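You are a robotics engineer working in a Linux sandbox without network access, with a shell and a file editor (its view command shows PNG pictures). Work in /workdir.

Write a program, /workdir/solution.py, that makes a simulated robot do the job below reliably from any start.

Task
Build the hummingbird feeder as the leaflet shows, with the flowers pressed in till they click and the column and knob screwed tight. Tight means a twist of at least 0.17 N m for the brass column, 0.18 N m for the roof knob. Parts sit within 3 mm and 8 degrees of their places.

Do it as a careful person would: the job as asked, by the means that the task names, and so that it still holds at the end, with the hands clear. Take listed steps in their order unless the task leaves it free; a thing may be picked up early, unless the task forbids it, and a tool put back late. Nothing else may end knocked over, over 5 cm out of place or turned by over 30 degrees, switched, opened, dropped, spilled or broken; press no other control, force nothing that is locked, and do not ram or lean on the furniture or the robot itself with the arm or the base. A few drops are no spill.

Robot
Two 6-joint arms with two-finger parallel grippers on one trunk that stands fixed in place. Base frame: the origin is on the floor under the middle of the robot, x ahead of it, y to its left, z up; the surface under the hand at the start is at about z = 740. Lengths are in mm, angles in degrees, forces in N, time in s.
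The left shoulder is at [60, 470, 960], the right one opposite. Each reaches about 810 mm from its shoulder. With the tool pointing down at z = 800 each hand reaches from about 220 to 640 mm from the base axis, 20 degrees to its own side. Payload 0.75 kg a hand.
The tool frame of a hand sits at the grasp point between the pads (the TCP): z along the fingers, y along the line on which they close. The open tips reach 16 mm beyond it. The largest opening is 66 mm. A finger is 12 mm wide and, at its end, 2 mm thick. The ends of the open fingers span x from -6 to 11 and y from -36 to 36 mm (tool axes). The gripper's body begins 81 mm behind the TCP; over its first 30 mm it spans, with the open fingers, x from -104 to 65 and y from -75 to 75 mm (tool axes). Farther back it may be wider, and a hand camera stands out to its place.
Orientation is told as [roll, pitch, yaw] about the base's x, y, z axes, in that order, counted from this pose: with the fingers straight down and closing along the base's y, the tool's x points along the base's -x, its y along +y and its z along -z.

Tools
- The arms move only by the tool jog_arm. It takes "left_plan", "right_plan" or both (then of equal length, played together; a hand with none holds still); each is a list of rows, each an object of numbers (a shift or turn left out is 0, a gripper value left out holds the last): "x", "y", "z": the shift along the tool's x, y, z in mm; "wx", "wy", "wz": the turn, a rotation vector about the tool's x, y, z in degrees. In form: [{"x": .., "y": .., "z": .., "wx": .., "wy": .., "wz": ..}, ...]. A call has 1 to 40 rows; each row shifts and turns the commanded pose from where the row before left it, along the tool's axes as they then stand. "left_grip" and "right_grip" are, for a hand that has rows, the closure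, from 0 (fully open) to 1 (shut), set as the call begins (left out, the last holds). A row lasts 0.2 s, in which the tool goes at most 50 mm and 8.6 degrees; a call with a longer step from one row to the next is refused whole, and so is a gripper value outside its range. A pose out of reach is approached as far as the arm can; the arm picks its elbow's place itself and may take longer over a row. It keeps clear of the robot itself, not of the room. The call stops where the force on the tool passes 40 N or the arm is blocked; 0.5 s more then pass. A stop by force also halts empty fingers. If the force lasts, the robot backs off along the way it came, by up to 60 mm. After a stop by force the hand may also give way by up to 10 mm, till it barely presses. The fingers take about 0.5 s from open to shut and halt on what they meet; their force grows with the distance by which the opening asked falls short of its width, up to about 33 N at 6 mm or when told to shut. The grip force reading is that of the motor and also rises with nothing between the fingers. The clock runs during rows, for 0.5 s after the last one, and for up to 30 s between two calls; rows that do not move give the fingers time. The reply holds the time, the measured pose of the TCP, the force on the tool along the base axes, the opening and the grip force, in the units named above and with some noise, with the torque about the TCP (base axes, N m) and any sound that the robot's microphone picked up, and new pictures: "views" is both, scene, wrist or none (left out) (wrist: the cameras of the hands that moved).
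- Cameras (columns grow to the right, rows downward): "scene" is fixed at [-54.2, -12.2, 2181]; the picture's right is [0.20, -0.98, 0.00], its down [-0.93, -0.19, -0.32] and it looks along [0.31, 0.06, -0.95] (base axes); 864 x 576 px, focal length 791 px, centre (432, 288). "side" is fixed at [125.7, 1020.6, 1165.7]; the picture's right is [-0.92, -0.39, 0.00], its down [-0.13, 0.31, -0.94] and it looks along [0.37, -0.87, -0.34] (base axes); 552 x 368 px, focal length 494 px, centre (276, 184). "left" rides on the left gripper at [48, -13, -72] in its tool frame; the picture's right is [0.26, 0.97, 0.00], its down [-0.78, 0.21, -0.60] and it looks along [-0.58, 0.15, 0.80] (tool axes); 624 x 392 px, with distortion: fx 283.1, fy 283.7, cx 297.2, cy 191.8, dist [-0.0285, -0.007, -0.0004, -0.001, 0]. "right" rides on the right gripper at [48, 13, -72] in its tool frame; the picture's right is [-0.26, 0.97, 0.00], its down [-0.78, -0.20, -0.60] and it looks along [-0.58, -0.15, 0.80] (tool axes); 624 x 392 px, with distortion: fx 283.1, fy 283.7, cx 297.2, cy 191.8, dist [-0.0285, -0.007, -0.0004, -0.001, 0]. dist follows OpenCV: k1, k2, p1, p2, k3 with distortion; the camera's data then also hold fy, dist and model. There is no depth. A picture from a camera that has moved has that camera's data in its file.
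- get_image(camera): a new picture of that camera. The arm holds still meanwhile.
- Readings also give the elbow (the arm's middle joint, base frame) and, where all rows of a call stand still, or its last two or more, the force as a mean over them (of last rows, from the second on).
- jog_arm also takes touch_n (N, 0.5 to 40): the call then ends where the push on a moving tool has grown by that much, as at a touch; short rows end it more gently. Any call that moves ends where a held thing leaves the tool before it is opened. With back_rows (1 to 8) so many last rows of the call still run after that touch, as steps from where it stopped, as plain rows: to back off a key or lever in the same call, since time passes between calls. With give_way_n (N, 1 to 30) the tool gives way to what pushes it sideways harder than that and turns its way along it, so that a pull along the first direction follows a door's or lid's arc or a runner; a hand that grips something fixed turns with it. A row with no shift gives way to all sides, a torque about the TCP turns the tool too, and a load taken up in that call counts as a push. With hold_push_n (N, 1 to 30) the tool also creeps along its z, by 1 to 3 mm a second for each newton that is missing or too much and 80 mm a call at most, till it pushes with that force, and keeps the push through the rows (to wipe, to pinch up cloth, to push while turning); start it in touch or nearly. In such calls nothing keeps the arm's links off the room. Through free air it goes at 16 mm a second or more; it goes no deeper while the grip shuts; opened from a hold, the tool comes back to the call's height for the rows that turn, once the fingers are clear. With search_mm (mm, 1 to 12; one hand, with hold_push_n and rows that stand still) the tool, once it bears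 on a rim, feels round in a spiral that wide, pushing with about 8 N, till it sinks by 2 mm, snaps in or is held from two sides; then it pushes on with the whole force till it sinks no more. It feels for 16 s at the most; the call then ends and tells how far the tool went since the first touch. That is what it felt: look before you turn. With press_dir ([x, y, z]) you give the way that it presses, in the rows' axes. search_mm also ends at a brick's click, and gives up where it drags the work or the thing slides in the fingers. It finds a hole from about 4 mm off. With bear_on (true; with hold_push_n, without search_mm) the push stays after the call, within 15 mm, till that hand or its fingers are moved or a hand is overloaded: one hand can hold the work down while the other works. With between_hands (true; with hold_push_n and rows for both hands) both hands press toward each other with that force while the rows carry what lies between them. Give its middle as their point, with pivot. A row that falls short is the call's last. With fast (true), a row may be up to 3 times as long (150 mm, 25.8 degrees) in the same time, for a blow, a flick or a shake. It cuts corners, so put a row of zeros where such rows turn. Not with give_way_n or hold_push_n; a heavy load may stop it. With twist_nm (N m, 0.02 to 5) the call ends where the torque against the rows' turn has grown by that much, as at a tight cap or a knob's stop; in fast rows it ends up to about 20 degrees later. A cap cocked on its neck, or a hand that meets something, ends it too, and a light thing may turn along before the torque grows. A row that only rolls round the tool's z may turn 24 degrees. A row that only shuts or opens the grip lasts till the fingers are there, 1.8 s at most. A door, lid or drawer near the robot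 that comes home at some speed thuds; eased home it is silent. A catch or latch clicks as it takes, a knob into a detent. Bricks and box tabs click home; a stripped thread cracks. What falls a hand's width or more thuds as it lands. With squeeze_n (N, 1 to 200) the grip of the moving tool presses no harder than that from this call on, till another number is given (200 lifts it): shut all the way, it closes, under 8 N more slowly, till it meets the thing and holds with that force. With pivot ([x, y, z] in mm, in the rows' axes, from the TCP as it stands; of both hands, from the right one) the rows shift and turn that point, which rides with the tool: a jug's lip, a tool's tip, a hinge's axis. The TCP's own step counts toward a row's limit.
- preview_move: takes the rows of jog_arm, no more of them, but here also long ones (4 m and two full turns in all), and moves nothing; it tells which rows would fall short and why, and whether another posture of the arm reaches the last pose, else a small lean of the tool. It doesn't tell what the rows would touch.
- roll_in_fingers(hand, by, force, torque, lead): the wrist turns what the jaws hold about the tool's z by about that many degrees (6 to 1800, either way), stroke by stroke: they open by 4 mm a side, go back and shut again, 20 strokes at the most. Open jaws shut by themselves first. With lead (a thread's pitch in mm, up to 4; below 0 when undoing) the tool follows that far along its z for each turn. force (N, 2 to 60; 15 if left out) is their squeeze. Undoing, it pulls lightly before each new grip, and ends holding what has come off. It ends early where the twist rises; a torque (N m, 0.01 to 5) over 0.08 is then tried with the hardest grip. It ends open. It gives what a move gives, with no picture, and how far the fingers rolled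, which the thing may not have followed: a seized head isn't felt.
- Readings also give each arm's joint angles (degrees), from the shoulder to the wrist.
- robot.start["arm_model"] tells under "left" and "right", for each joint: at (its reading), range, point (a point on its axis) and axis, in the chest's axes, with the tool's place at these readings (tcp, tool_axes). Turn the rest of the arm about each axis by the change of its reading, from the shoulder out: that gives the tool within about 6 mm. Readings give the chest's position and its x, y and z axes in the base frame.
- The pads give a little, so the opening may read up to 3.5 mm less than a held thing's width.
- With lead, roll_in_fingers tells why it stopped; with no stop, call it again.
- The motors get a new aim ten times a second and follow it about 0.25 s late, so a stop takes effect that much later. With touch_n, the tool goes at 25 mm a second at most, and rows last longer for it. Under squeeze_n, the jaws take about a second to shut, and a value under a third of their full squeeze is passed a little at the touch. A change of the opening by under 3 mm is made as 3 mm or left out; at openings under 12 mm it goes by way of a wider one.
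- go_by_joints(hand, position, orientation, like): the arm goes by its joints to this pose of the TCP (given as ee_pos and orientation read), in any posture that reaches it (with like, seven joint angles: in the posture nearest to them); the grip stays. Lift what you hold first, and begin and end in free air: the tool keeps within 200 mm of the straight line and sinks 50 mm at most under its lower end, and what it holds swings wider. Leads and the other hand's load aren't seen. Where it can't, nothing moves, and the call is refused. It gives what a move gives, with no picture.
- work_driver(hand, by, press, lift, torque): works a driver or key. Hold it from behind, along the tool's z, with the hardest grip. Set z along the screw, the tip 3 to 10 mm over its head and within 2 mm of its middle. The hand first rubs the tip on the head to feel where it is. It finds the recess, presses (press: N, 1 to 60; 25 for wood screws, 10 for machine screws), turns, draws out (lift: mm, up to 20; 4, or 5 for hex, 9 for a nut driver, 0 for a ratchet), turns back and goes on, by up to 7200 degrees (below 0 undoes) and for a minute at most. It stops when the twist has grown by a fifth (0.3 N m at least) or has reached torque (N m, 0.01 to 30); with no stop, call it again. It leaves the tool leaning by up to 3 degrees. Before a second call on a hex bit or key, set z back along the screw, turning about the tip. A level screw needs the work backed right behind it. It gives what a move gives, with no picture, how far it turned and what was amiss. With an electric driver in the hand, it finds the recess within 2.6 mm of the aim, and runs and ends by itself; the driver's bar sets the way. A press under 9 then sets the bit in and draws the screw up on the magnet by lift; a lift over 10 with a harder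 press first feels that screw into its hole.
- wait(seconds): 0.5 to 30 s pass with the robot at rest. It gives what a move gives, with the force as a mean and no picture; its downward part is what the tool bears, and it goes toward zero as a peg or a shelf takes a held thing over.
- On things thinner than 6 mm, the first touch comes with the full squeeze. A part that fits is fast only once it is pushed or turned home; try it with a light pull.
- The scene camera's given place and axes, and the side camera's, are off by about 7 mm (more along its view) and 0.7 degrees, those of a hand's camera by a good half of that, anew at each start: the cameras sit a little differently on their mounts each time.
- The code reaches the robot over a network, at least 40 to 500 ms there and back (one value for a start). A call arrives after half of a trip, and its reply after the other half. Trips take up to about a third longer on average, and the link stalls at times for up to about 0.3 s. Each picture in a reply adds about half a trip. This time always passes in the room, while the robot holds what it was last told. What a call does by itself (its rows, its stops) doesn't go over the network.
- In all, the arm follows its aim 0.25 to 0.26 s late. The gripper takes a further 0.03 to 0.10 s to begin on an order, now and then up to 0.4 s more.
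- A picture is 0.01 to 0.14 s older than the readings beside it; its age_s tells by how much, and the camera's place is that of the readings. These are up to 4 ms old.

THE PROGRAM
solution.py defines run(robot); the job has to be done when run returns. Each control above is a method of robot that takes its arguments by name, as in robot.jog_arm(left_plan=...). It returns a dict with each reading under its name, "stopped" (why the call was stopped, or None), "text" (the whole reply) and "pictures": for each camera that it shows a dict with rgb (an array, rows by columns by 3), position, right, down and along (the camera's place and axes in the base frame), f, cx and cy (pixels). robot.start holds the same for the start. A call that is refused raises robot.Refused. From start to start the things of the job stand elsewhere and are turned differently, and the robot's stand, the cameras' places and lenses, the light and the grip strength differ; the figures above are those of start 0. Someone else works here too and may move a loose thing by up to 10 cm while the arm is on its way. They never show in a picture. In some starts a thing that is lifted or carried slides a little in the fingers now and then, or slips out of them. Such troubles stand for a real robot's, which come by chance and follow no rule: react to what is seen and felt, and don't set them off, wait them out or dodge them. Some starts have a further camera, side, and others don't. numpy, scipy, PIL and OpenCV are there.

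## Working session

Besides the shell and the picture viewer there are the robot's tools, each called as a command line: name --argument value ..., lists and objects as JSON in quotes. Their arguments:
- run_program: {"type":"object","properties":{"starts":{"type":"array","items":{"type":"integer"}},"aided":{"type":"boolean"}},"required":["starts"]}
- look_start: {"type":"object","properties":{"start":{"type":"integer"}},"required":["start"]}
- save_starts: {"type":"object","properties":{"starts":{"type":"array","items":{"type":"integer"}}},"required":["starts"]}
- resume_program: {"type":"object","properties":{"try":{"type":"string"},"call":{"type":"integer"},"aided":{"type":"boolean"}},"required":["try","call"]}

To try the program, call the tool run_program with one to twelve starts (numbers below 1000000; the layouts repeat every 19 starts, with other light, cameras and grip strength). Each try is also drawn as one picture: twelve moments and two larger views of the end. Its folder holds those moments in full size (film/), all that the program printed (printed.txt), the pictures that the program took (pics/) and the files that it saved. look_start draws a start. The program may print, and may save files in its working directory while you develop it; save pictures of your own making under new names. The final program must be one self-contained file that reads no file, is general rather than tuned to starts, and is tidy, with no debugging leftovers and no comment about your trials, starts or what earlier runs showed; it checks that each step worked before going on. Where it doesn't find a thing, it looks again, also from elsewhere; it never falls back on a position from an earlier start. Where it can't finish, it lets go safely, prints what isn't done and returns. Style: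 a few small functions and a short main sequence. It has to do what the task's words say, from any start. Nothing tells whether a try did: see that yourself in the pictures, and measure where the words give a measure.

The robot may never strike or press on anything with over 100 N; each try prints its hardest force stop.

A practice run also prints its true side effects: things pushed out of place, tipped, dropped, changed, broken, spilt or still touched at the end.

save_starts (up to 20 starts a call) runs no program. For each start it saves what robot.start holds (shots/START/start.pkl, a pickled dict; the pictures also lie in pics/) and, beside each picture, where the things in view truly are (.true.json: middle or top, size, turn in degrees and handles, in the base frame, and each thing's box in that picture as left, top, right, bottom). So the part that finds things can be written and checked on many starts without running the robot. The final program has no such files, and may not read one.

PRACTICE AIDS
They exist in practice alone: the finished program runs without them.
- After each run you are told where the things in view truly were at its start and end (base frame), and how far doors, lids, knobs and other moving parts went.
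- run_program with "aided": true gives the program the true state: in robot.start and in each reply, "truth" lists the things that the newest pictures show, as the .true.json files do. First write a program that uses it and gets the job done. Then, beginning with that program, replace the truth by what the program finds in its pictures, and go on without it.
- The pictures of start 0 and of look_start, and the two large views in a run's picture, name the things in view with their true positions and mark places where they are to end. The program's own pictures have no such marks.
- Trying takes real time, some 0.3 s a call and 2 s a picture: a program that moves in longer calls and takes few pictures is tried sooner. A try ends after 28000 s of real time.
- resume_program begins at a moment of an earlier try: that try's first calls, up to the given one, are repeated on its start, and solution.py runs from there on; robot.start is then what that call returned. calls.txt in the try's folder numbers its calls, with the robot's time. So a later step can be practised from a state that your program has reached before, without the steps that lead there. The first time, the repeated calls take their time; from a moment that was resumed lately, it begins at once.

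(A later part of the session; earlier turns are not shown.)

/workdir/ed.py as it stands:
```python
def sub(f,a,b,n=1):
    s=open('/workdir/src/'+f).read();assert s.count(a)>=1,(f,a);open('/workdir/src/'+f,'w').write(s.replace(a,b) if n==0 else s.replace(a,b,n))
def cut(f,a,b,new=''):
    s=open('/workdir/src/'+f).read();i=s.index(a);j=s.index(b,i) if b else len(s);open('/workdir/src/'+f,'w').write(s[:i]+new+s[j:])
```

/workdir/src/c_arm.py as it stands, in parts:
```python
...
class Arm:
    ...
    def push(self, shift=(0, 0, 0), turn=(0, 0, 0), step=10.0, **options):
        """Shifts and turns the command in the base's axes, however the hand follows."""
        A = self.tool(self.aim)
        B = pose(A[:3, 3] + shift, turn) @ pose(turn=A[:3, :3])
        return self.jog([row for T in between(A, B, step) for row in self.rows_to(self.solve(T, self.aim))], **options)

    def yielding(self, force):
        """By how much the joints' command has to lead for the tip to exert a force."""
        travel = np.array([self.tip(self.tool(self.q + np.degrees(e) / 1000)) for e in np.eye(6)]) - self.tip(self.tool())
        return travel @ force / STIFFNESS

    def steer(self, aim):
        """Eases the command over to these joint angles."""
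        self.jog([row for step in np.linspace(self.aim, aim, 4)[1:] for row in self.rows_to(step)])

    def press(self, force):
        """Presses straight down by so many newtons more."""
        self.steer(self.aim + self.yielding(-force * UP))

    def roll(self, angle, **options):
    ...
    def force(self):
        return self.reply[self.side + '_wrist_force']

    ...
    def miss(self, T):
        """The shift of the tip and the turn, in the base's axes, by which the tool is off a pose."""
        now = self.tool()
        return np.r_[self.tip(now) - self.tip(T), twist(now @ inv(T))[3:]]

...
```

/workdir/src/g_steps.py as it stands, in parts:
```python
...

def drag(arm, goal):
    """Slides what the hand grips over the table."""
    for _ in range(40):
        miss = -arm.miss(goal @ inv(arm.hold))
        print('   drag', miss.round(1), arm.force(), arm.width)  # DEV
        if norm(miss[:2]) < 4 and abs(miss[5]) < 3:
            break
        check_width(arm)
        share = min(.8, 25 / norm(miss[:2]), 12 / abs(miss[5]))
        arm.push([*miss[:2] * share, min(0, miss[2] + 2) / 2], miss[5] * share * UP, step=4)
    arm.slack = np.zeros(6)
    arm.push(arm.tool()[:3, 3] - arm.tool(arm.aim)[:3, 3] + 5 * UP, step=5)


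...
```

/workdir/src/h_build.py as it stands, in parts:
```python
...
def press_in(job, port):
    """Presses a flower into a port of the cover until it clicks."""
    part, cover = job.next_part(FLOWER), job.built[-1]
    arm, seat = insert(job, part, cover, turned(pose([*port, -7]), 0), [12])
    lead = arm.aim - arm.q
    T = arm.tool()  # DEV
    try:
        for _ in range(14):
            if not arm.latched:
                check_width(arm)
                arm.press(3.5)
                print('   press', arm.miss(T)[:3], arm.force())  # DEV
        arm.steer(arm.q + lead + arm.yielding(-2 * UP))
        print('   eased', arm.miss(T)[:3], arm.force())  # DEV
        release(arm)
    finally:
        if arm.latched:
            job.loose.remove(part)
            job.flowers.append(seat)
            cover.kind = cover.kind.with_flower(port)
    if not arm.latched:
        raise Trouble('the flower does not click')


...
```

```bash
cd /workdir && python - <<'EOF'
from ed import *
sub('g_steps.py','''def drag(arm, goal):
    """Slides what the hand grips over the table."""''','''def drag(arm, goal, bear=0):
    """Slides what the hand grips over the table, bearing so many newtons of it to keep it from tipping."""''')
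sub('g_steps.py','''        share = min(.8, 25 / norm(miss[:2]), 12 / abs(miss[5]))
        arm.push([*miss[:2] * share, min(0, miss[2] + 2) / 2], miss[5] * share * UP, step=4)
''','''        share, rise = min(.8, 16 / norm(miss[:2]), 12 / abs(miss[5])), np.clip(1.2 * (arm.force()[2] + bear), -8, 8) * (bear > 0)
        arm.push([*miss[:2] * share, rise + min(0, miss[2] + 2) / 2 * (rise <= 0)], miss[5] * share * UP, step=4)
''')
sub('g_steps.py','''    drag(arm, goal)
    return arm
''','''    drag(arm, goal, bear=9.5)
    return arm
''')
sub('h_build.py','''        if arm.latched:
            job.loose.remove(part)
''','''        if arm.latched:
            arm.load = None
            job.loose.remove(part)
''')
sub('c_arm.py','''        """Presses straight down by so many newtons more."""
        self.steer(self.aim + self.yielding(-force * UP))
''','''        """Presses straight down by so many newtons more, giving way to a hard push from the side."""
        side = np.array(self.force()[:2])
        self.steer(self.aim + self.yielding(np.r_[.4 * side * (1 - 9 / max(9, norm(side))), -force]))
''')
EOF
grep -h '   press' runs/04[789]*/log.txt | python -c "
import sys,re,numpy as np
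r=np.array([[float(x) for x in re.sub(r'[\[\],]',' ',l[8:]).split()] for l in sys.stdin])
s=np.hypot(r[:,3],r[:,4])
for lo,hi in((0,10),(10,20),(20,30),(30,45)):
    m=(r[:,5]>=lo)&(r[:,5]<hi);print(lo,hi,m.sum(),np.percentile(s[m],[50,90,100]).round(1))
"; grep -B12 -A12 '^Trouble' runs/049_start48/log.txt | cut -c1-150;  grep -B5 -A8 '^Trouble' runs/049_start59/log.txt | cut -c1-150
```

```text
0 10 212 [ 3.2  7.6 12.7]
10 20 334 [ 4.6 10.6 19.2]
20 30 106 [ 7.1 15.6 19.9]
30 45 2 [16.2 23.  24.6]
calibration 2785 1240 658 0.152
== checkpoint survey call 38 t 113
  site [385.71   3.97] -> [389.56  75.  ] [514. 637.] 40.0 room 80.0
  plan ant moat left tilt 0 final [445. 200. 740.] cost 0 here 0
  seen [-0.33  0.2   1.84  0.16 -0.08 -0.03] 0.88 0.54
  gripped 0.0 [ 1.18 -0.67 -1.11] 25.7
Trouble: the ant moat is not in the fingers
TROUBLE at call 46 
  found feeder [385.7    4.24 739.94] 1.0 0.67
  track [0.73 0.73] [ 0.21 -0.92 -0.73 -0.1   0.21  0.03] other [ 0.64  0.22 -0.57] [-0.31  2.05 -0.17] [ 0.41  0.86 -0.39] hold  top [ 0.  -0.  -0.3 
  as expected? 0.03 [386.67 156.76 742.14]
  table [(np.float64(0.69), array([425., 205., 757.]))]
  found [('ant moat', array([425.3 , 205.54, 739.99]), 2, np.float64(0.69))]
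  site [385.91   3.04] -> [389.56  75.  ] [514. 637.] 10.0 room 80.0
  plan foot right tilt 30 final [390.  75. 740.] cost 1 here 1
  track [0.68] [ 2.72 -0.14 -0.71 -0.2  -0.15 -0.07] other hold  top [ 0.  -0.  -0.3 -1.1] [0.68]
  gripped 11.7 [-0.28 -0.59 -0.1 ] 33.2
   drag [13.7 80.2  0.1  2.1 -0.7 34.5] [-1.1, -1.1, -10.0] 11.9
   drag [ 10.4  53.  -17.5   1.1  -0.9  23.8] [-5.2, -8.6, -13.7] 11.7
== checkpoint 12 call 711 t 1183
  plan roof right tilt 45 final [404.  94. 940.] cost 16 here 6
  seen [-0.82  0.22 -0.03 -0.37  0.11 -0.12] 0.79 0.63
  gripped 23.7 [ 0.04  0.04 -0.16] 33.1
  jog: right stopped in row 4 (right hand): the held thing left the tool; the commanded pose is now the measured one
Trouble: the right hand was stopped: stopped in row 4 (right hand): the held thing left the tool; the commanded pose is now the measured one
TROUBLE at call 727 
  found feeder [401.99  92.83 740.01] -3.0 0.56
  track [0.7 0.7] [ 0.59 -1.92 -0.83 -0.1   0.28  0.01] other [2.09 0.64 0.15] [-0.23  4.07 -1.17] [-0.48  4.27 -1.94] hold  top [-0.   0.1  0.4 -1.1]
  as expected? 0.84 [ 543.43 -268.03  740.8 ]
  plan roof right tilt 45 final [402.  91. 940.] cost 15 here 6
  seen [-0.93  0.58 -0.22 -0.07  0.06 -0.04] 0.8 0.59
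  gripped 23.4 [ 0.1   0.39 -1.19] 33.0
  hold [ 0.35  0.1   0.23  0.1  -0.13 -0.1 ] 0.77 23.4
```

run_program --starts '[55,60,61,62,63,64,65,66]' --aided true

```text
start 55: the program ran to its end; ended at 1769 s after 828 calls; force stops 0; side effects: none; picture: runs/050_start55/film.png
truly, at the start (base frame, mm): feeder foot middle [516.0, -93.0, 824.0], turned -94.0 degrees; ant moat middle [363.0, 138.0, 757.0], turned -20.0 degrees; bamboo spacer middle [386.0, -1.0, 757.0], turned -64.0 degrees; perch ring middle [503.0, 317.0, 750.0], turned 169.0 degrees; nectar basin middle [504.0, 106.0, 754.0], turned -82.0 degrees; feeder cover middle [546.0, -244.0, 750.0], turned -84.0 degrees; feeder roof middle [539.0, -416.0, 757.0], turned -90.0 degrees; feeder flower middle [343.0, -342.0, 753.0], turned -79.0 degrees; feeder flower middle [345.0, -535.0, 753.0], turned -20.0 degrees; feeder flower middle [309.0, -402.0, 753.0], turned 99.0 degrees; feeder flower middle [416.0, -403.0, 761.0], turned -52.0 degrees; brass column middle [441.0, -455.0, 759.0], turned 0.0 degrees; roof knob middle [351.0, -75.0, 755.0], turned 138.0 degrees; shaft cap middle [435.0, -591.0, 758.0], turned -90.0 degrees; crab trap leaflet middle [731.0, -307.0, 873.0], turned 90.0 degrees; steel thumb nut middle [435.0, -661.0, 757.0], turned -90.0 degrees
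truly, at the end (base frame, mm): feeder foot middle [371.0, -117.0, 824.0], turned -143.0 degrees; ant moat middle [371.0, -117.0, 775.0], turned 38.0 degrees; bamboo spacer middle [370.0, -117.0, 809.0], turned -61.0 degrees; perch ring middle [371.0, -117.0, 836.0], turned -146.0 degrees; nectar basin middle [371.0, -117.0, 860.0], turned -57.0 degrees; feeder cover middle [371.0, -117.0, 884.0], turned -60.0 degrees; feeder roof middle [371.0, -117.0, 949.0], turned -93.0 degrees; feeder flower middle [408.0, -96.0, 880.0], turned -120.0 degrees; feeder flower middle [393.0, -154.0, 880.0], turned 64.0 degrees; feeder flower middle [334.0, -139.0, 880.0], turned 166.0 degrees; feeder flower middle [349.0, -80.0, 880.0], turned 55.0 degrees; brass column middle [371.0, -117.0, 936.0], turned -121.0 degrees; roof knob middle [371.0, -117.0, 981.0], turned 106.0 degrees; shaft cap middle [435.0, -591.0, 758.0], turned -90.0 degrees; steel thumb nut middle [435.0, -661.0, 757.0], turned -90.0 degrees; steering oar middle [620.0, 566.0, 782.0], turned -90.0 degrees
Trouble: the column is not where it was
The feeder is built.

start 60: the program ran to its end; ended at 1418 s after 796 calls; force stops 0; side effects: none; picture: runs/050_start60/film.png
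truly, at the start (base frame, mm): feeder foot middle [425.0, 57.0, 824.0], turned -87.0 degrees; ant moat middle [381.0, 239.0, 757.0], turned -67.0 degrees; bamboo spacer middle [353.0, -84.0, 757.0], turned 77.0 degrees; perch ring middle [528.0, 377.0, 750.0], turned -90.0 degrees; nectar basin middle [522.0, 209.0, 754.0], turned -83.0 degrees; feeder cover middle [552.0, -99.0, 750.0], turned -88.0 degrees; feeder roof middle [546.0, -260.0, 757.0], turned -87.0 degrees; feeder flower middle [513.0, -367.0, 753.0], turned 158.0 degrees; feeder flower middle [334.0, -147.0, 753.0], turned -100.0 degrees; feeder flower middle [532.0, 35.0, 753.0], turned 90.0 degrees; feeder flower middle [382.0, -152.0, 749.0], turned -48.0 degrees; brass column middle [332.0, -276.0, 751.0], turned -179.0 degrees; roof knob middle [419.0, -258.0, 763.0], turned -79.0 degrees; shaft cap middle [435.0, -441.0, 758.0], turned -90.0 degrees; steel thumb nut middle [435.0, -511.0, 757.0], turned -90.0 degrees; hummingbird feeder leaflet middle [729.0, 267.0, 873.0], turned -90.0 degrees
truly, at the end (base frame, mm): feeder foot middle [379.0, 84.0, 824.0], turned -140.0 degrees; ant moat middle [378.0, 84.0, 775.0], turned 130.0 degrees; bamboo spacer middle [379.0, 84.0, 809.0], turned 23.0 degrees; perch ring middle [378.0, 84.0, 836.0], turned -142.0 degrees; nectar basin middle [379.0, 84.0, 860.0], turned -144.0 degrees; feeder cover middle [379.0, 84.0, 884.0], turned -56.0 degrees; feeder roof middle [379.0, 84.0, 949.0], turned -134.0 degrees; feeder flower middle [403.0, 48.0, 880.0], turned 6.0 degrees; feeder flower middle [355.0, 119.0, 880.0], turned -109.0 degrees; feeder flower middle [414.0, 108.0, 880.0], turned 40.0 degrees; feeder flower middle [343.0, 60.0,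 880.0], turned 167.0 degrees; brass column middle [379.0, 84.0, 936.0], turned 168.0 degrees; roof knob middle [379.0, 84.0, 981.0], turned -136.0 degrees; shaft cap middle [435.0, -441.0, 758.0], turned -90.0 degrees; steel thumb nut middle [435.0, -511.0, 757.0], turned -90.0 degrees; little crank middle [500.0, -529.0, 781.0], turned -90.0 degrees
Trouble: the left hand was stopped: stopped in row 1 (left hand): the held thing left the tool; the commanded 
The feeder is built.

start 61: the program ran to its end; ended at 1678 s after 866 calls; force stops 0; side effects: none; picture: runs/050_start61/film.png
truly, at the start (base frame, mm): feeder foot middle [537.0, 67.0, 824.0], turned -88.0 degrees; ant moat middle [361.0, 289.0, 757.0], turned 62.0 degrees; bamboo spacer middle [360.0, -4.0, 757.0], turned -100.0 degrees; perch ring middle [524.0, 435.0, 750.0], turned -10.0 degrees; nectar basin middle [529.0, 207.0, 754.0], turned -91.0 degrees; feeder cover middle [541.0, -90.0, 750.0], turned -99.0 degrees; feeder roof middle [543.0, -257.0, 757.0], turned -89.0 degrees; feeder flower middle [428.0, -327.0, 761.0], turned -151.0 degrees; feeder flower middle [338.0, -380.0, 753.0], turned 87.0 degrees; feeder flower middle [372.0, 136.0, 753.0], turned 28.0 degrees; feeder flower middle [338.0, -333.0, 753.0], turned 165.0 degrees; brass column middle [326.0, -164.0, 751.0], turned -168.0 degrees; roof knob middle [507.0, -360.0, 755.0], turned 12.0 degrees; shaft cap middle [435.0, -441.0, 758.0], turned -90.0 degrees; crab trap leaflet middle [731.0, -157.0, 873.0], turned 90.0 degrees
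truly, at the end (base frame, mm): feeder foot middle [381.0, 112.0, 824.0], turned -78.0 degrees; ant moat middle [381.0, 113.0, 775.0], turned 102.0 degrees; bamboo spacer middle [380.0, 112.0, 809.0], turned -162.0 degrees; perch ring middle [381.0, 112.0, 836.0], turned -78.0 degrees; nectar basin middle [381.0, 113.0, 860.0], turned -172.0 degrees; feeder cover middle [381.0, 112.0, 884.0], turned -175.0 degrees; feeder roof middle [381.0, 112.0, 949.0], turned 2.0 degrees; feeder flower middle [377.0, 155.0, 880.0], turned -39.0 degrees; feeder flower middle [385.0, 70.0, 880.0], turned 40.0 degrees; feeder flower middle [424.0, 116.0, 880.0], turned 47.0 degrees; feeder flower middle [338.0, 108.0, 880.0], turned -69.0 degrees; brass column middle [381.0, 112.0, 936.0], turned -134.0 degrees; roof knob middle [381.0, 112.0, 981.0], turned 109.0 degrees; shaft cap middle [435.0, -441.0, 758.0], turned -90.0 degrees; steel thumb nut middle [435.0, -511.0, 757.0], turned -90.0 degrees; little crank middle [500.0, -529.0, 781.0], turned -90.0 degrees
Trouble: the feeder is not where it was
The feeder is built.

start 62: the program ran to its end; ended at 1506 s after 829 calls; force stops 0; side effects: none; picture: runs/050_start62/film.png
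truly, at the start (base frame, mm): feeder foot middle [434.0, -41.0, 824.0], turned -100.0 degrees; ant moat middle [346.0, 162.0, 757.0], turned -179.0 degrees; bamboo spacer middle [334.0, 71.0, 757.0], turned 30.0 degrees; perch ring middle [473.0, 312.0, 750.0], turned -101.0 degrees; nectar basin middle [503.0, 118.0, 754.0], turned -90.0 degrees; feeder cover middle [495.0, -200.0, 750.0], turned -90.0 degrees; feeder roof middle [493.0, -388.0, 757.0], turned -96.0 degrees; feeder flower middle [324.0, -224.0, 753.0], turned 29.0 degrees; feeder flower middle [303.0, -132.0, 753.0], turned -54.0 degrees; feeder flower middle [307.0, -458.0, 753.0], turned 178.0 degrees; feeder flower middle [404.0, -200.0, 749.0], turned 104.0 degrees; brass column middle [290.0, -317.0, 751.0], turned 58.0 degrees; roof knob middle [304.0, -10.0, 755.0], turned -173.0 degrees; crab trap leaflet middle [681.0, -257.0, 873.0], turned 90.0 degrees; shaft cap middle [385.0, -541.0, 758.0], turned -90.0 degrees; hummingbird feeder leaflet middle [681.0, 170.0, 873.0], turned -91.0 degrees
truly, at the end (base frame, mm): feeder foot middle [375.0, -79.0, 824.0], turned -151.0 degrees; ant moat middle [375.0, -79.0, 775.0], turned -151.0 degrees; bamboo spacer middle [374.0, -79.0, 809.0], turned 109.0 degrees; perch ring middle [375.0, -80.0, 836.0], turned -64.0 degrees; nectar basin middle [375.0, -79.0, 860.0], turned -154.0 degrees; feeder cover middle [375.0, -79.0, 884.0], turned -64.0 degrees; feeder roof middle [375.0, -79.0, 949.0], turned -55.0 degrees; feeder flower middle [356.0, -40.0, 880.0], turned 114.0 degrees; feeder flower middle [336.0, -98.0, 880.0], turned -77.0 degrees; feeder flower middle [394.0, -118.0, 880.0], turned -151.0 degrees; feeder flower middle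 [414.0, -60.0, 880.0], turned -174.0 degrees; brass column middle [375.0, -79.0, 936.0], turned -84.0 degrees; roof knob middle [375.0, -79.0, 981.0], turned -37.0 degrees; shaft cap middle [385.0, -541.0, 758.0], turned -90.0 degrees; steel thumb nut middle [385.0, -611.0, 757.0], turned -90.0 degrees; little crank middle [450.0, -629.0, 781.0], turned -90.0 degrees
Trouble: the left hand was stopped: stopped in row 7 (left hand): the held thing left the tool; the commanded 
The feeder is built.

start 63: the program ran to its end; ended at 1913 s after 1107 calls; force stops 0; side effects: none; picture: runs/050_start63/film.png
truly, at the start (base frame, mm): feeder foot middle [489.0, 13.0, 824.0], turned -95.0 degrees; ant moat middle [361.0, 149.0, 757.0], turned -160.0 degrees; bamboo spacer middle [305.0, 253.0, 757.0], turned 72.0 degrees; perch ring middle [473.0, 331.0, 750.0], turned -91.0 degrees; nectar basin middle [504.0, 161.0, 754.0], turned -92.0 degrees; feeder cover middle [495.0, -150.0, 750.0], turned -90.0 degrees; feeder roof middle [498.0, -317.0, 757.0], turned -90.0 degrees; feeder flower middle [300.0, -444.0, 753.0], turned -31.0 degrees; feeder flower middle [379.0, 19.0, 753.0], turned 26.0 degrees; feeder flower middle [297.0, -1.0, 753.0], turned 113.0 degrees; feeder flower middle [294.0, -104.0, 753.0], turned 155.0 degrees; brass column middle [388.0, -88.0, 751.0], turned -5.0 degrees; roof knob middle [301.0, -225.0, 755.0], turned -31.0 degrees; crab trap leaflet middle [681.0, -207.0, 873.0], turned 90.0 degrees; hummingbird feeder leaflet middle [679.0, 217.0, 873.0], turned -90.0 degrees; shaft cap middle [385.0, -491.0, 758.0], turned -90.0 degrees
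truly, at the end (base frame, mm): feeder foot middle [336.0, 41.0, 824.0], turned -130.0 degrees; ant moat middle [336.0, 41.0, 775.0], turned 51.0 degrees; bamboo spacer middle [335.0, 40.0, 809.0], turned 105.0 degrees; perch ring middle [336.0, 41.0, 836.0], turned -130.0 degrees; nectar basin middle [336.0, 41.0, 860.0], turned -43.0 degrees; feeder cover middle [336.0, 41.0, 884.0], turned -47.0 degrees; feeder roof middle [336.0, 41.0, 949.0], turned -16.0 degrees; feeder flower middle [365.0, 10.0, 880.0], turned -178.0 degrees; feeder flower middle [305.0, 11.0, 880.0], turned 28.0 degrees; feeder flower middle [306.0, 72.0, 880.0], turned -136.0 degrees; feeder flower middle [367.0, 71.0, 880.0], turned 104.0 degrees; brass column middle [336.0, 41.0, 936.0], turned 156.0 degrees; roof knob middle [336.0, 41.0, 981.0], turned -102.0 degrees; shaft cap middle [385.0, -491.0, 758.0], turned -90.0 degrees; steel thumb nut middle [385.0, -561.0, 757.0], turned -90.0 degrees; little crank middle [450.0, -579.0, 781.0], turned -90.0 degrees
Trouble: the left hand was stopped: stopped in row 4 (left hand): the arm was blocked; the commanded pose is n
Trouble: the roof does not sit at its place
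The feeder is built.

start 64: the program ran to its end; ended at 1668 s after 929 calls; force stops 0; side effects: none; picture: runs/050_start64/film.png
truly, at the start (base frame, mm): feeder foot middle [445.0, 58.0, 824.0], turned -97.0 degrees; ant moat middle [323.0, 246.0, 757.0], turned 138.0 degrees; bamboo spacer middle [294.0, 4.0, 757.0], turned 87.0 degrees; perch ring middle [481.0, 375.0, 750.0], turned -93.0 degrees; nectar basin middle [481.0, 212.0, 754.0], turned -88.0 degrees; feeder cover middle [474.0, -97.0, 750.0], turned -84.0 degrees; feeder roof middle [488.0, -267.0, 757.0], turned -90.0 degrees; feeder flower middle [412.0, -373.0, 753.0], turned -111.0 degrees; feeder flower middle [341.0, 130.0, 753.0], turned -51.0 degrees; feeder flower middle [293.0, -332.0, 753.0], turned 60.0 degrees; feeder flower middle [331.0, 57.0, 753.0], turned -155.0 degrees; brass column middle [312.0, -232.0, 752.0], turned 163.0 degrees; roof knob middle [492.0, -375.0, 755.0], turned 178.0 degrees; shaft cap middle [385.0, -441.0, 758.0], turned -90.0 degrees; hummingbird feeder leaflet middle [679.0, 267.0, 873.0], turned -90.0 degrees; crab trap leaflet middle [681.0, -157.0, 873.0], turned 90.0 degrees
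truly, at the end (base frame, mm): feeder foot middle [395.0, 85.0, 824.0], turned -145.0 degrees; ant moat middle [394.0, 85.0, 775.0], turned -57.0 degrees; bamboo spacer middle [394.0, 86.0, 809.0], turned 38.0 degrees; perch ring middle [394.0, 85.0, 836.0], turned -149.0 degrees; nectar basin middle [394.0, 85.0, 860.0], turned -59.0 degrees; feeder cover middle [395.0, 85.0, 884.0], turned -149.0 degrees; feeder roof middle [395.0, 85.0, 949.0], turned 9.0 degrees; feeder flower middle [358.0, 63.0, 880.0], turned -147.0 degrees; feeder flower middle [432.0, 107.0, 880.0], turned 87.0 degrees; feeder flower middle [417.0, 48.0, 880.0], turned 17.0 degrees; brass column middle [395.0, 85.0, 936.0], turned -111.0 degrees; roof knob middle [395.0, 85.0, 981.0], turned -85.0 degrees; shaft cap middle [385.0, -441.0, 758.0], turned -90.0 degrees; steel thumb nut middle [385.0, -511.0, 757.0], turned -90.0 degrees; little crank middle [450.0, -529.0, 781.0], turned -90.0 degrees; steel thumb nut middle [385.0, -581.0, 757.0], turned -90.0 degrees
The feeder is built.

start 65: the program ran to its end; ended at 1556 s after 871 calls; force stops 0; side effects: none; picture: runs/050_start65/film.png
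truly, at the start (base frame, mm): feeder foot middle [511.0, 51.0, 824.0], turned -100.0 degrees; ant moat middle [349.0, 163.0, 757.0], turned -89.0 degrees; bamboo spacer middle [381.0, 247.0, 757.0], turned -44.0 degrees; perch ring middle [427.0, 459.0, 750.0], turned 10.0 degrees; nectar basin middle [500.0, 211.0, 754.0], turned -85.0 degrees; feeder cover middle [537.0, -106.0, 750.0], turned -95.0 degrees; feeder roof middle [544.0, -275.0, 757.0], turned -89.0 degrees; feeder flower middle [362.0, -111.0, 753.0], turned -173.0 degrees; feeder flower middle [346.0, -415.0, 753.0], turned -80.0 degrees; feeder flower middle [336.0, -246.0, 753.0], turned -26.0 degrees; feeder flower middle [360.0, 61.0, 753.0], turned -103.0 degrees; brass column middle [350.0, -313.0, 751.0], turned -156.0 degrees; roof knob middle [440.0, -278.0, 763.0], turned -178.0 degrees; hummingbird feeder leaflet middle [729.0, 267.0, 873.0], turned -90.0 degrees; shaft cap middle [435.0, -441.0, 758.0], turned -90.0 degrees
truly, at the end (base frame, mm): feeder foot middle [389.0, 61.0, 824.0], turned 89.0 degrees; ant moat middle [389.0, 61.0, 775.0], turned 91.0 degrees; bamboo spacer middle [389.0, 62.0, 809.0], turned -87.0 degrees; perch ring middle [388.0, 62.0, 836.0], turned -93.0 degrees; nectar basin middle [389.0, 61.0, 860.0], turned 175.0 degrees; feeder cover middle [389.0, 61.0, 884.0], turned -98.0 degrees; feeder roof middle [389.0, 61.0, 949.0], turned -41.0 degrees; feeder flower middle [431.0, 55.0, 880.0], turned -157.0 degrees; feeder flower middle [383.0, 19.0, 880.0], turned 128.0 degrees; feeder flower middle [346.0, 67.0, 880.0], turned -128.0 degrees; feeder flower middle [395.0, 104.0, 880.0], turned -69.0 degrees; brass column middle [389.0, 61.0, 936.0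], turned 110.0 degrees; roof knob middle [389.0, 61.0, 981.0], turned 61.0 degrees; shaft cap middle [435.0, -441.0, 758.0], turned -90.0 degrees; steel thumb nut middle [435.0, -511.0, 757.0], turned -90.0 degrees; little crank middle [500.0, -529.0, 781.0], turned -90.0 degrees
The feeder is built.

start 66: the program ran to its end; ended at 3019 s after 1162 calls; force stops 1, the hardest at 40 N; side effects: none; picture: runs/050_start66/film.png
truly, at the start (base frame, mm): feeder foot middle [469.0, -82.0, 824.0], turned -93.0 degrees; ant moat middle [304.0, 55.0, 757.0], turned 13.0 degrees; bamboo spacer middle [290.0, -222.0, 757.0], turned -133.0 degrees; perch ring middle [486.0, 227.0, 750.0], turned -91.0 degrees; nectar basin middle [482.0, 69.0, 754.0], turned -87.0 degrees; feeder cover middle [481.0, -240.0, 750.0], turned -1.0 degrees; feeder roof middle [485.0, -416.0, 757.0], turned -95.0 degrees; feeder flower middle [294.0, -127.0, 753.0], turned -47.0 degrees; feeder flower middle [288.0, -335.0, 753.0], turned 20.0 degrees; feeder flower middle [289.0, -401.0, 753.0], turned 166.0 degrees; feeder flower middle [356.0, -104.0, 753.0], turned -172.0 degrees; brass column middle [332.0, -508.0, 751.0], turned -2.0 degrees; roof knob middle [325.0, -52.0, 755.0], turned -179.0 degrees; shaft cap middle [385.0, -591.0, 758.0], turned -90.0 degrees; crab trap leaflet middle [681.0, -307.0, 873.0], turned 90.0 degrees; steel thumb nut middle [385.0, -661.0, 757.0], turned -90.0 degrees
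truly, at the end (base frame, mm): feeder foot middle [408.0, 101.0, 824.0], turned -136.0 degrees; ant moat middle [408.0, 100.0, 775.0], turned -46.0 degrees; bamboo spacer middle [407.0, 100.0, 809.0], turned 169.0 degrees; perch ring middle [408.0, 100.0, 836.0], turned -136.0 degrees; nectar basin middle [408.0, 101.0, 860.0], turned -136.0 degrees; feeder cover middle [452.0, 171.0, 839.0], turned 144.0 degrees; feeder roof middle [485.0, -416.0, 757.0], turned -95.0 degrees; feeder flower middle [440.0, 159.0, 879.0], turned -68.0 degrees; feeder flower middle [411.0, 148.0, 857.0], turned -155.0 degrees; feeder flower middle [461.0, 179.0, 797.0], turned 139.0 degrees; feeder flower middle [452.0, 118.0, 858.0], turned 150.0 degrees; brass column middle [332.0, -508.0, 751.0], turned -2.0 degrees; roof knob middle [325.0, -52.0, 755.0], turned -179.0 degrees; shaft cap middle [385.0, -591.0, 758.0], turned -90.0 degrees; steel thumb nut middle [385.0, -661.0, 757.0], turned -90.0 degrees; steering oar middle [570.0, 566.0, 782.0], turned -90.0 degrees
Trouble: the flower does not click
Trouble: the flower does not click
Trouble: the flower does not click
Trouble: the flower is nowhere to be seen
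Trouble: no room for the left hand
Trouble: the flower is nowhere to be seen
Trouble: the flower is nowhere to be seen
Giving up, as this step keeps going wrong. Not done: flower, column, screwing the column, roof, knob, screwing
```

```bash
cd /workdir; awk '/checkpoint 6/,0' runs/050_start66/log.txt | grep -v 'rebase' | cut -c1-170 | head -190
```

```text
== checkpoint 6 call 320 t 593
  plan flower left tilt 25 final [389. 128. 875.] cost 5 here 0
  seen [-0.04  0.36 -0.63  0.49 -0.08  0.39] 0.7 0.78
  touched 26.9 6.7
  gripped 26.2 [-0.33 -0.29  1.01] 31.3
  hold [-0.8   0.34 -0.71 -0.24  1.63 -0.15] 0.7 26.2
  track [0.71 0.71 0.71] [ 0.63 -0.15 -0.19  0.01 -0.17  0.56] other [-0.21  1.04 -0.74] [-0.26  0.06 -1.37] hold [ 0.1   0.03 -0.21 -0.56  0.04 -0.02] top [ 0.1  0.   0.
   peck [ 0.1 -1.  -0.5] [-2.6 -0.5 -4. ] [-3.3  0.3 -6.8] [-0.7, -0.7, 1.5]
   press [ 0.49  0.46 -0.56] [3.1, -3.4, 3.2]
   press [ 0.58  0.71 -3.07] [5.6, -5.3, 4.8]
   press [ 0.68  0.6  -3.46] [3.2, -4.3, 9.8]
   press [ 0.66  0.35 -4.08] [2.7, -3.8, 10.1]
   press [ 0.8   0.53 -4.27] [6.0, -6.4, 12.2]
   press [ 0.8   0.69 -4.56] [6.2, -6.6, 14.4]
   press [ 0.7   0.93 -4.75] [3.7, -4.2, 15.6]
   press [ 0.58  1.16 -5.54] [2.9, -4.6, 17.9]
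   press [ 0.42  1.17 -5.86] [8.8, -7.7, 22.2]
   press [ 0.26  1.79 -6.43] [5.4, -5.8, 23.0]
   eased [ 0.46  0.53 -6.51] [4.5, -4.6, 4.6]
== checkpoint 7 call 364 t 673
  plan flower right tilt 25 final [389.  68. 875.] cost 10 here 4
  seen [-0.83 -1.13 -0.14  0.11  0.06 -0.04] 0.73 0.76
  touched 26.9 6.6
  gripped 26.2 [1.18 0.44 0.31] 31.0
  hold [-1.27 -0.07  1.18 -0.05 -0.19  0.02] 0.68 26.2
  track [0.7 0.7 0.7] [-0.16  0.73 -0.94 -0.14 -0.07 -0.01] other [ 0.24 -1.38 -0.02] [ 0.67 -0.59  0.67] hold [-0.32 -0.15  0.6   0.11 -0.5   0.02] top [-0.1  0.4  0.1  
   peck [0.4 1.1 0.7] [-0.5 -0.7 -5.2] [-0.6 -1.4 -8.3] [2.5, 2.8, 2.7]
   press [ 0.4  -0.18 -2.1 ] [-1.2, -2.3, 3.4]
   press [ 0.4  -0.08 -2.3 ] [0.9, 1.0, 8.0]
   press [ 0.52 -0.12 -2.92] [-0.1, -0.2, 10.9]
   press [ 0.39 -0.03 -4.33] [0.5, 1.2, 11.5]
   eased [ 0.33  0.24 -4.33] [-1.7, -2.3, 3.3]
== checkpoint 8 call 402 t 740
  plan flower right tilt -45 final [450.  68. 874.] cost 15 here 0
  seen [-0.32 -0.3   0.28 -0.01  0.02 -0.55] 0.71 0.81
  touched 26.9 6.8
  gripped 26.2 [0.18 0.47 0.18] 31.3
  hold [ 0.29 -0.23  0.41 -0.2   0.57  0.04] 0.72 26.2
  track [0.69 0.69 0.7 ] [-0.55  0.31 -1.26 -0.06 -0.14 -0.03] other [ 0.38 -0.1   0.45] [0.37 0.2  1.2 ] hold [ 0.15  0.12 -0.29 -0.51 -1.78 -0.41] top [-0.3  0.1  0.4 -
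   peck [-0.2 -0.2 -0.8] [ 1.2  0.1 -1.6] [-1.3 -1.2 -8.5] [-4.2, -4.9, 1.2]
   press [-1.03 -0.25 -2.09] [-5.2, -4.0, 4.1]
   press [-0.83 -0.35 -2.49] [-3.3, -1.8, 7.8]
   press [-0.29 -0.18 -3.09] [1.8, 1.7, 10.7]
   press [-0.2  -0.18 -3.49] [2.2, 1.1, 12.4]
   press [-0.63 -0.37 -3.39] [-2.6, -0.6, 15.1]
   press [-0.65 -0.47 -3.48] [0.0, 1.2, 17.9]
   press [-0.51 -0.38 -3.89] [1.3, 2.6, 21.2]
   press [-0.76 -0.61 -4.79] [1.3, 3.1, 22.6]
   eased [-0.65  0.02 -4.54] [4.3, 3.3, 7.5]
== checkpoint 9 call 447 t 814
  plan flower right tilt -45 final [449. 128. 874.] cost 27 here 4
  seen [-1.25  0.8   0.47  0.07  0.04  1.07] 0.72 0.73
  touched 26.9 6.4
  gripped 26.2 [-0.81  1.39 -0.52] 31.0
  hold [ 0.73 -0.24  0.14 -0.02  1.45 -0.2 ] 0.75 26.2
  track [0.69 0.69 0.69] [-1.41  0.21 -0.61  0.1   0.01 -0.75] other [ 1.64 -0.93  0.74] [ 1.17 -0.56  1.31] hold [ 0.03  0.06 -0.03 -0.3  -0.32 -0.44] top [-0.1  0.1 -0.
   peck [-0.3 -0.  -2.6] [-0.7 -0.5 -6.6] [-0.2, -2.0, 1.6]
   press [ 0.43 -0.63 -3.57] [-1.2, -2.8, 3.6]
   press [ 0.75 -0.77 -4.04] [0.7, 0.3, 7.4]
   press [ 0.83 -0.76 -4.45] [5.9, 10.9, 12.6]
   press [ 0.66 -0.66 -5.  ] [2.3, 3.1, 12.3]
   press [ 0.5  -0.76 -5.31] [5.4, 5.8, 13.2]
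   eased [ 0.9  -0.35 -5.33] [-0.7, -1.3, 3.3]
Trouble: the flower does not click
TROUBLE at call 478 
  found feeder [411.44 101.24 739.91] -0.0 0.59
  track [0.7 0.7] [ 1.19  0.1   0.1  -0.06  0.17  1.05] other [-0.19 -0.52  0.39] [-0.88  1.48 -0.46] [-0.74  1.6  -1.77] hold  top [ 0.1  0.1 -0.1  3.4] [0.65 0.75 0.   
  no view from right
  as expected? 0.58 [440.24 134.5  866.73]
  plan flower left tilt -5 final [440. 134. 867.] cost 104 here 42
  seen [-0.9  -0.35  0.99  0.16 -0.05  1.06] 0.7 0.74
  touched 27.2 3.6
  gripped 26.2 [ 0.1  -0.04  1.94] 31.4
   press [ 0.08 -0.01 -0.78] [6.6, -5.4, 1.5]
   press [-0.12  0.09 -0.78] [7.2, -4.0, 4.7]
   press [-0.55  0.42 -0.58] [1.3, -1.1, -0.4]
   press [-0.56  0.74 -0.88] [0.0, 1.2, 1.8]
   press [-0.42  0.79 -1.07] [6.3, -4.1, 9.5]
   press [-0.53  0.9  -1.17] [4.0, -1.6, 9.0]
   press [-0.44  0.99 -1.25] [8.6, -4.4, 14.9]
   press [-0.54  1.09 -1.25] [7.9, -5.5, 15.9]
   press [-0.54  1.09 -1.25] [7.5, -5.1, 17.0]
   press [-0.5   1.15 -1.34] [10.0, -4.7, 22.1]
   press [-0.51  1.35 -1.34] [1.4, -0.7, 20.0]
   press [-0.6   1.47 -1.36] [0.4, -0.8, 19.7]
   press [-0.5   1.47 -1.46] [1.2, -0.9, 25.1]
   press [-0.5   1.47 -1.56] [7.3, -4.3, 29.8]
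   eased [-0.51  1.22 -1.12] [5.3, -2.1, 2.5]
Trouble: the flower does not click
TROUBLE at call 537 
  found feeder [411.25 101.46 739.95] 0.0 0.59
  track [0.69 0.68] [ 0.97 -0.42  0.12 -0.12  0.22  0.65] other [-0.01 -0.4   0.58] [-0.84  1.74 -0.39] [-0.43  1.43 -1.32] hold  top [-0.1  0.1 -0.1  2.9] [0.63 0.76 0. 
  no view from right
  as expected? 0.58 [440.43 134.91 866.81]
  plan flower left tilt 0 final [440. 135. 867.] cost 102 here 50
  seen [-0.38  0.09  1.09 -0.09 -0.05  2.45] 0.69 0.77
  touched 27.2 4.3
  gripped 26.5 [ 0.04  0.11 -2.34] 30.4
   press [ 0.23 -0.07 -0.1 ] [-0.4, -1.3, 9.2]
   press [ 0.23 -0.07 -0.2 ] [-0.5, -1.2, 10.2]
   press [ 0.01  0.09 -0.22] [-1.4, 0.5, 11.9]
   press [ 0.16  0.07 -0.4 ] [4.2, -4.7, 18.8]
   press [ 0.31  0.15 -0.49] [5.8, -6.7, 20.6]
   press [ 0.08  0.3  -0.6 ] [8.6, -5.7, 25.7]
   press [ 0.09  0.4  -0.7 ] [2.6, -4.6, 24.1]
   press [ 0.19  0.4  -0.8 ] [1.3, -1.1, 24.6]
   press [-0.02  0.5  -0.9 ] [-1.0, -0.8, 23.2]
   press [ 0.37  0.51 -1.3 ] [8.2, -7.3, 34.5]
   press [ 0.47  0.51 -1.5 ] [6.4, -6.0, 34.0]
   press [ 0.72  0.48 -2.39] [6.1, -6.2, 34.8]
  jog: left stopped in row 3 (left hand): the force on the tool passed its limit at 40 N (the readings are from after the stop); the commanded pose is now the measured on
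Trouble: the left hand was stopped: stopped in row 3 (left hand): the force on the tool passed its limit at 40 N (the readings are from after the stop); the commanded pos
TROUBLE at call 584 
  found feeder [410.92 101.85 739.75] -1.0 0.53
  track [0.61 0.61] [ 0.36  1.37 -0.86 -0.35  0.06 -0.02] other [-0.17 -0.55 -0.41] hold  top [ 0.1  0.  -0.2  0.2] [0.64 0.76 0.   0.72 0.32 0.4 ]
  hold [-2.06  0.25 -0.44  0.46 -0.38 -0.18] 0.69 25.8
  set down [ 0.26 -0.87 -0.14 -0.08 -0.04 -0.23] [-6.8, 3.4, 12.9]
  as expected? 0.41 [410.75 274.96 739.51]
  table [(np.float64(0.73), array([467., 234., 754.]))]
  found [('flower', array([467.63, 232.59, 740.43]), 5, np.float64(0.73))]
  plan flower left tilt -5 final [439. 135. 875.] cost 2 here 1
  seen [-1.17  0.69  0.97  0.09 -0.15  1.58] 0.72 0.51
  touched 26.9 6.6
  gripped 26.2 [ 1.51 -0.03  0.09] 32.3
  hold [-0.92  0.19  0.57 -0.54  4.35 -0.06] 0.68 26.2
  track [0.49 0.47 0.49] [ 0.19  0.39 -2.26 -0.11  0.01  0.18] other [ 2.28 -0.41  0.99] [-0.07  2.77  0.54] hold [-0.26  0.07  0.52 -0.58 -0.44 -0.13] top [0.  0.1 0.  0
   peck [-0.4  0.8 -3.8] [-2.1  2.2 -9. ] [-5.3, 2.7, 0.1]
   press [-1.04  0.24 -2.72] [-1.8, 0.9, 0.7]
   press [-2.14  0.95 -7.05] [-1.0, 0.3, 1.7]
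   press [ -3.31   1.92 -11.05] [0.9, 0.0, 1.7]
   press [ -4.37   2.49 -14.44] [-0.1, -0.2, 2.3]
   press [ -5.64   3.76 -18.34] [0.3, -0.7, 1.6]
   press [ -5.55   3.86 -18.64] [2.5, -1.0, 6.4]
   press [ -5.5    3.68 -19.15] [0.0, 0.0, 8.8]
   press [ -5.16   3.56 -19.54] [-0.2, 0.7, 11.9]
   press [ -5.06   3.86 -19.84] [4.4, -2.9, 17.2]
   press [ -5.06   3.86 -19.94] [3.8, -2.4, 18.6]
   press [ -5.24   4.11 -19.92] [-2.3, 1.6, 18.3]
   press [ -5.24   4.11 -20.12] [6.5, -5.1, 25.7]
   press [ -5.22   4.29 -20.25] [3.7, -1.9, 25.7]
   press [ -4.95   4.52 -20.32] [1.2, -0.2, 28.4]
   eased [ -4.76   4.37 -19.84] [-1.4, 1.7, 8.1]
Trouble: the flower does not click
TROUBLE at call 655 
  found feeder [411.23 101.22 739.88] -0.0 0.54
  track [0.59 0.6 ] [ 1.33 -0.22  0.07  0.03  0.26  0.39] other [-0.08 -0.83  0.3 ] [-0.45  1.83 -1.28] [-0.72  1.   -1.04] hold  top [ 0.  -0.  -0.3  2.7] [0.62 0.75 0. 
  no view from right
  as expected? 0.06 [434.62 135.59 872.06]
  table [(np.float64(0.69), array([385., 216., 754.]))]
  found [('flower', array([384.6 , 215.91, 740.22]), 2, np.float64(0.69))]
  plan flower left tilt -30 final [438. 136. 875.] cost 7 here 0
  seen [-2.1  -0.08  0.98 -0.07  0.11  0.59] 0.66 0.75
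  touched 26.9 6.2
  gripped 26.2 [-1.94 -0.47 -2.5 ] 32.1
  hold [-0.49  0.29  0.41  0.08  0.74  0.04] 0.65 26.2
  track [0.47 0.46 0.47] [-1.16 -0.79 -1.37  0.    0.05 -1.07] other [2.21 0.7  0.33] [ 1.67  2.85 -0.82] hold [-0.11  0.05  0.21  0.3  -0.63  0.22] top [-0.3  0.2  0.8 -
   peck [-0.5 -0.3 -1. ] [-0.8 -0.2 -1.5] [-1.1  1.1 -3. ] [-1.4  0.  -3.5] [-5.9, 2.4, 4.5]
   peck [ 1.  -0.6  0.3] [-0.3  0.2 -5.6] [ 0.1  1.3 -6.8] [-3.4, 1.9, 1.6]
   press [ 0.01  1.05 -3.48] [-2.7, 1.5, 1.0]
   press [-0.88  1.56 -8.47] [-2.3, 0.8, 0.6]
   press [ -0.61   2.93 -10.24] [-6.2, 3.6, 3.6]
   press [ -0.73   3.07 -10.44] [2.7, -0.1, 7.2]
   press [ -0.97   3.45 -10.85] [-5.1, 3.9, 9.1]
   press [ -1.03   3.68 -11.25] [-0.8, 3.3, 12.4]
   press [ -1.12   3.79 -11.46] [-0.3, 0.4, 15.5]
   press [ -1.04   3.82 -11.56] [5.3, -0.7, 20.8]
   press [ -0.95   4.02 -11.86] [9.5, -1.3, 26.1]
   press [ -0.91   4.18 -11.95] [1.5, 0.9, 24.0]
   press [ -0.85   4.41 -12.15] [-2.3, 3.4, 25.2]
   press [ -0.87   4.54 -12.35] [7.5, -2.5, 30.6]
   press [ -0.87   4.65 -12.55] [7.7, -1.1, 33.8]
   press [ -0.99   4.88 -12.64] [6.9, -0.5, 37.6]
   eased [ -0.98   4.53 -11.84] [-1.6, 2.8, 9.5]
Trouble: the flower does not click
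TROUBLE at call 738 
  jog: left left hand out of reach, approached as far as the arm can: row 1 (row 1: joint 5 at its end (1 is at the shoulder); short by 3.0 mm and 0.0 degrees)
  found feeder [411.1  101.44 739.88] 1.0 0.54
  track [0.61 0.61] [ 1.06 -0.16  0.29  0.03  0.26  0.28] other [-0.18 -0.76  0.49] [-0.26  1.94 -1.06] [-0.55  0.63 -0.9 ] hold  top [ 0.2 -0.1 -0.4  0.2] [0.63 0.75 0. 
  no view from right
  as expected? 0.08 [431.87 127.67 866.54]
  table [(np.float64(0.4), array([417., 273., 748.])), (np.float64(0.61), array([431., 183., 757.])), (np.float64(0.0), array([254., -93., 749.])), (np.float64(0.2), arra
  found [('flower', array([430.39, 182.6 , 743.1 ]), 2, np.float64(0.61))]
  plan flower left tilt -45 final [439. 134. 875.] cost 10 here 1
  seen [ 0.69  0.45 -0.17 -0.12  0.01 -2.71] 0.72 0.71
  touched 27.2 3.3
  gripped 26.5 [-0.52 -0.4  -0.22] 31.3
  hold [-1.42 -0.02  1.27  0.34  2.   -0.  ] 0.67 26.5
  track [0.42 0.41 0.43] [-0.01  0.52 -0.44 -0.   -0.16 -0.24] other [ 1.12 -0.06 -0.44] [ 0.52  0.45 -0.9 ] hold [-0.38  0.19  0.55  0.7   0.51  0.2 ] top [ 0.2 -0.1  0.
   peck [ 0.1 -0.3  1.8] [ 0.8 -0.8  1.5] [-0.3 -0.  -2.4] [-0.9  0.1 -5.5] [-0.9  0.6 -9.2] [-3.4, 2.6, 0.0]
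   press [-0.23  0.13 -0.3 ] [-1.8, 0.4, 3.9]
```

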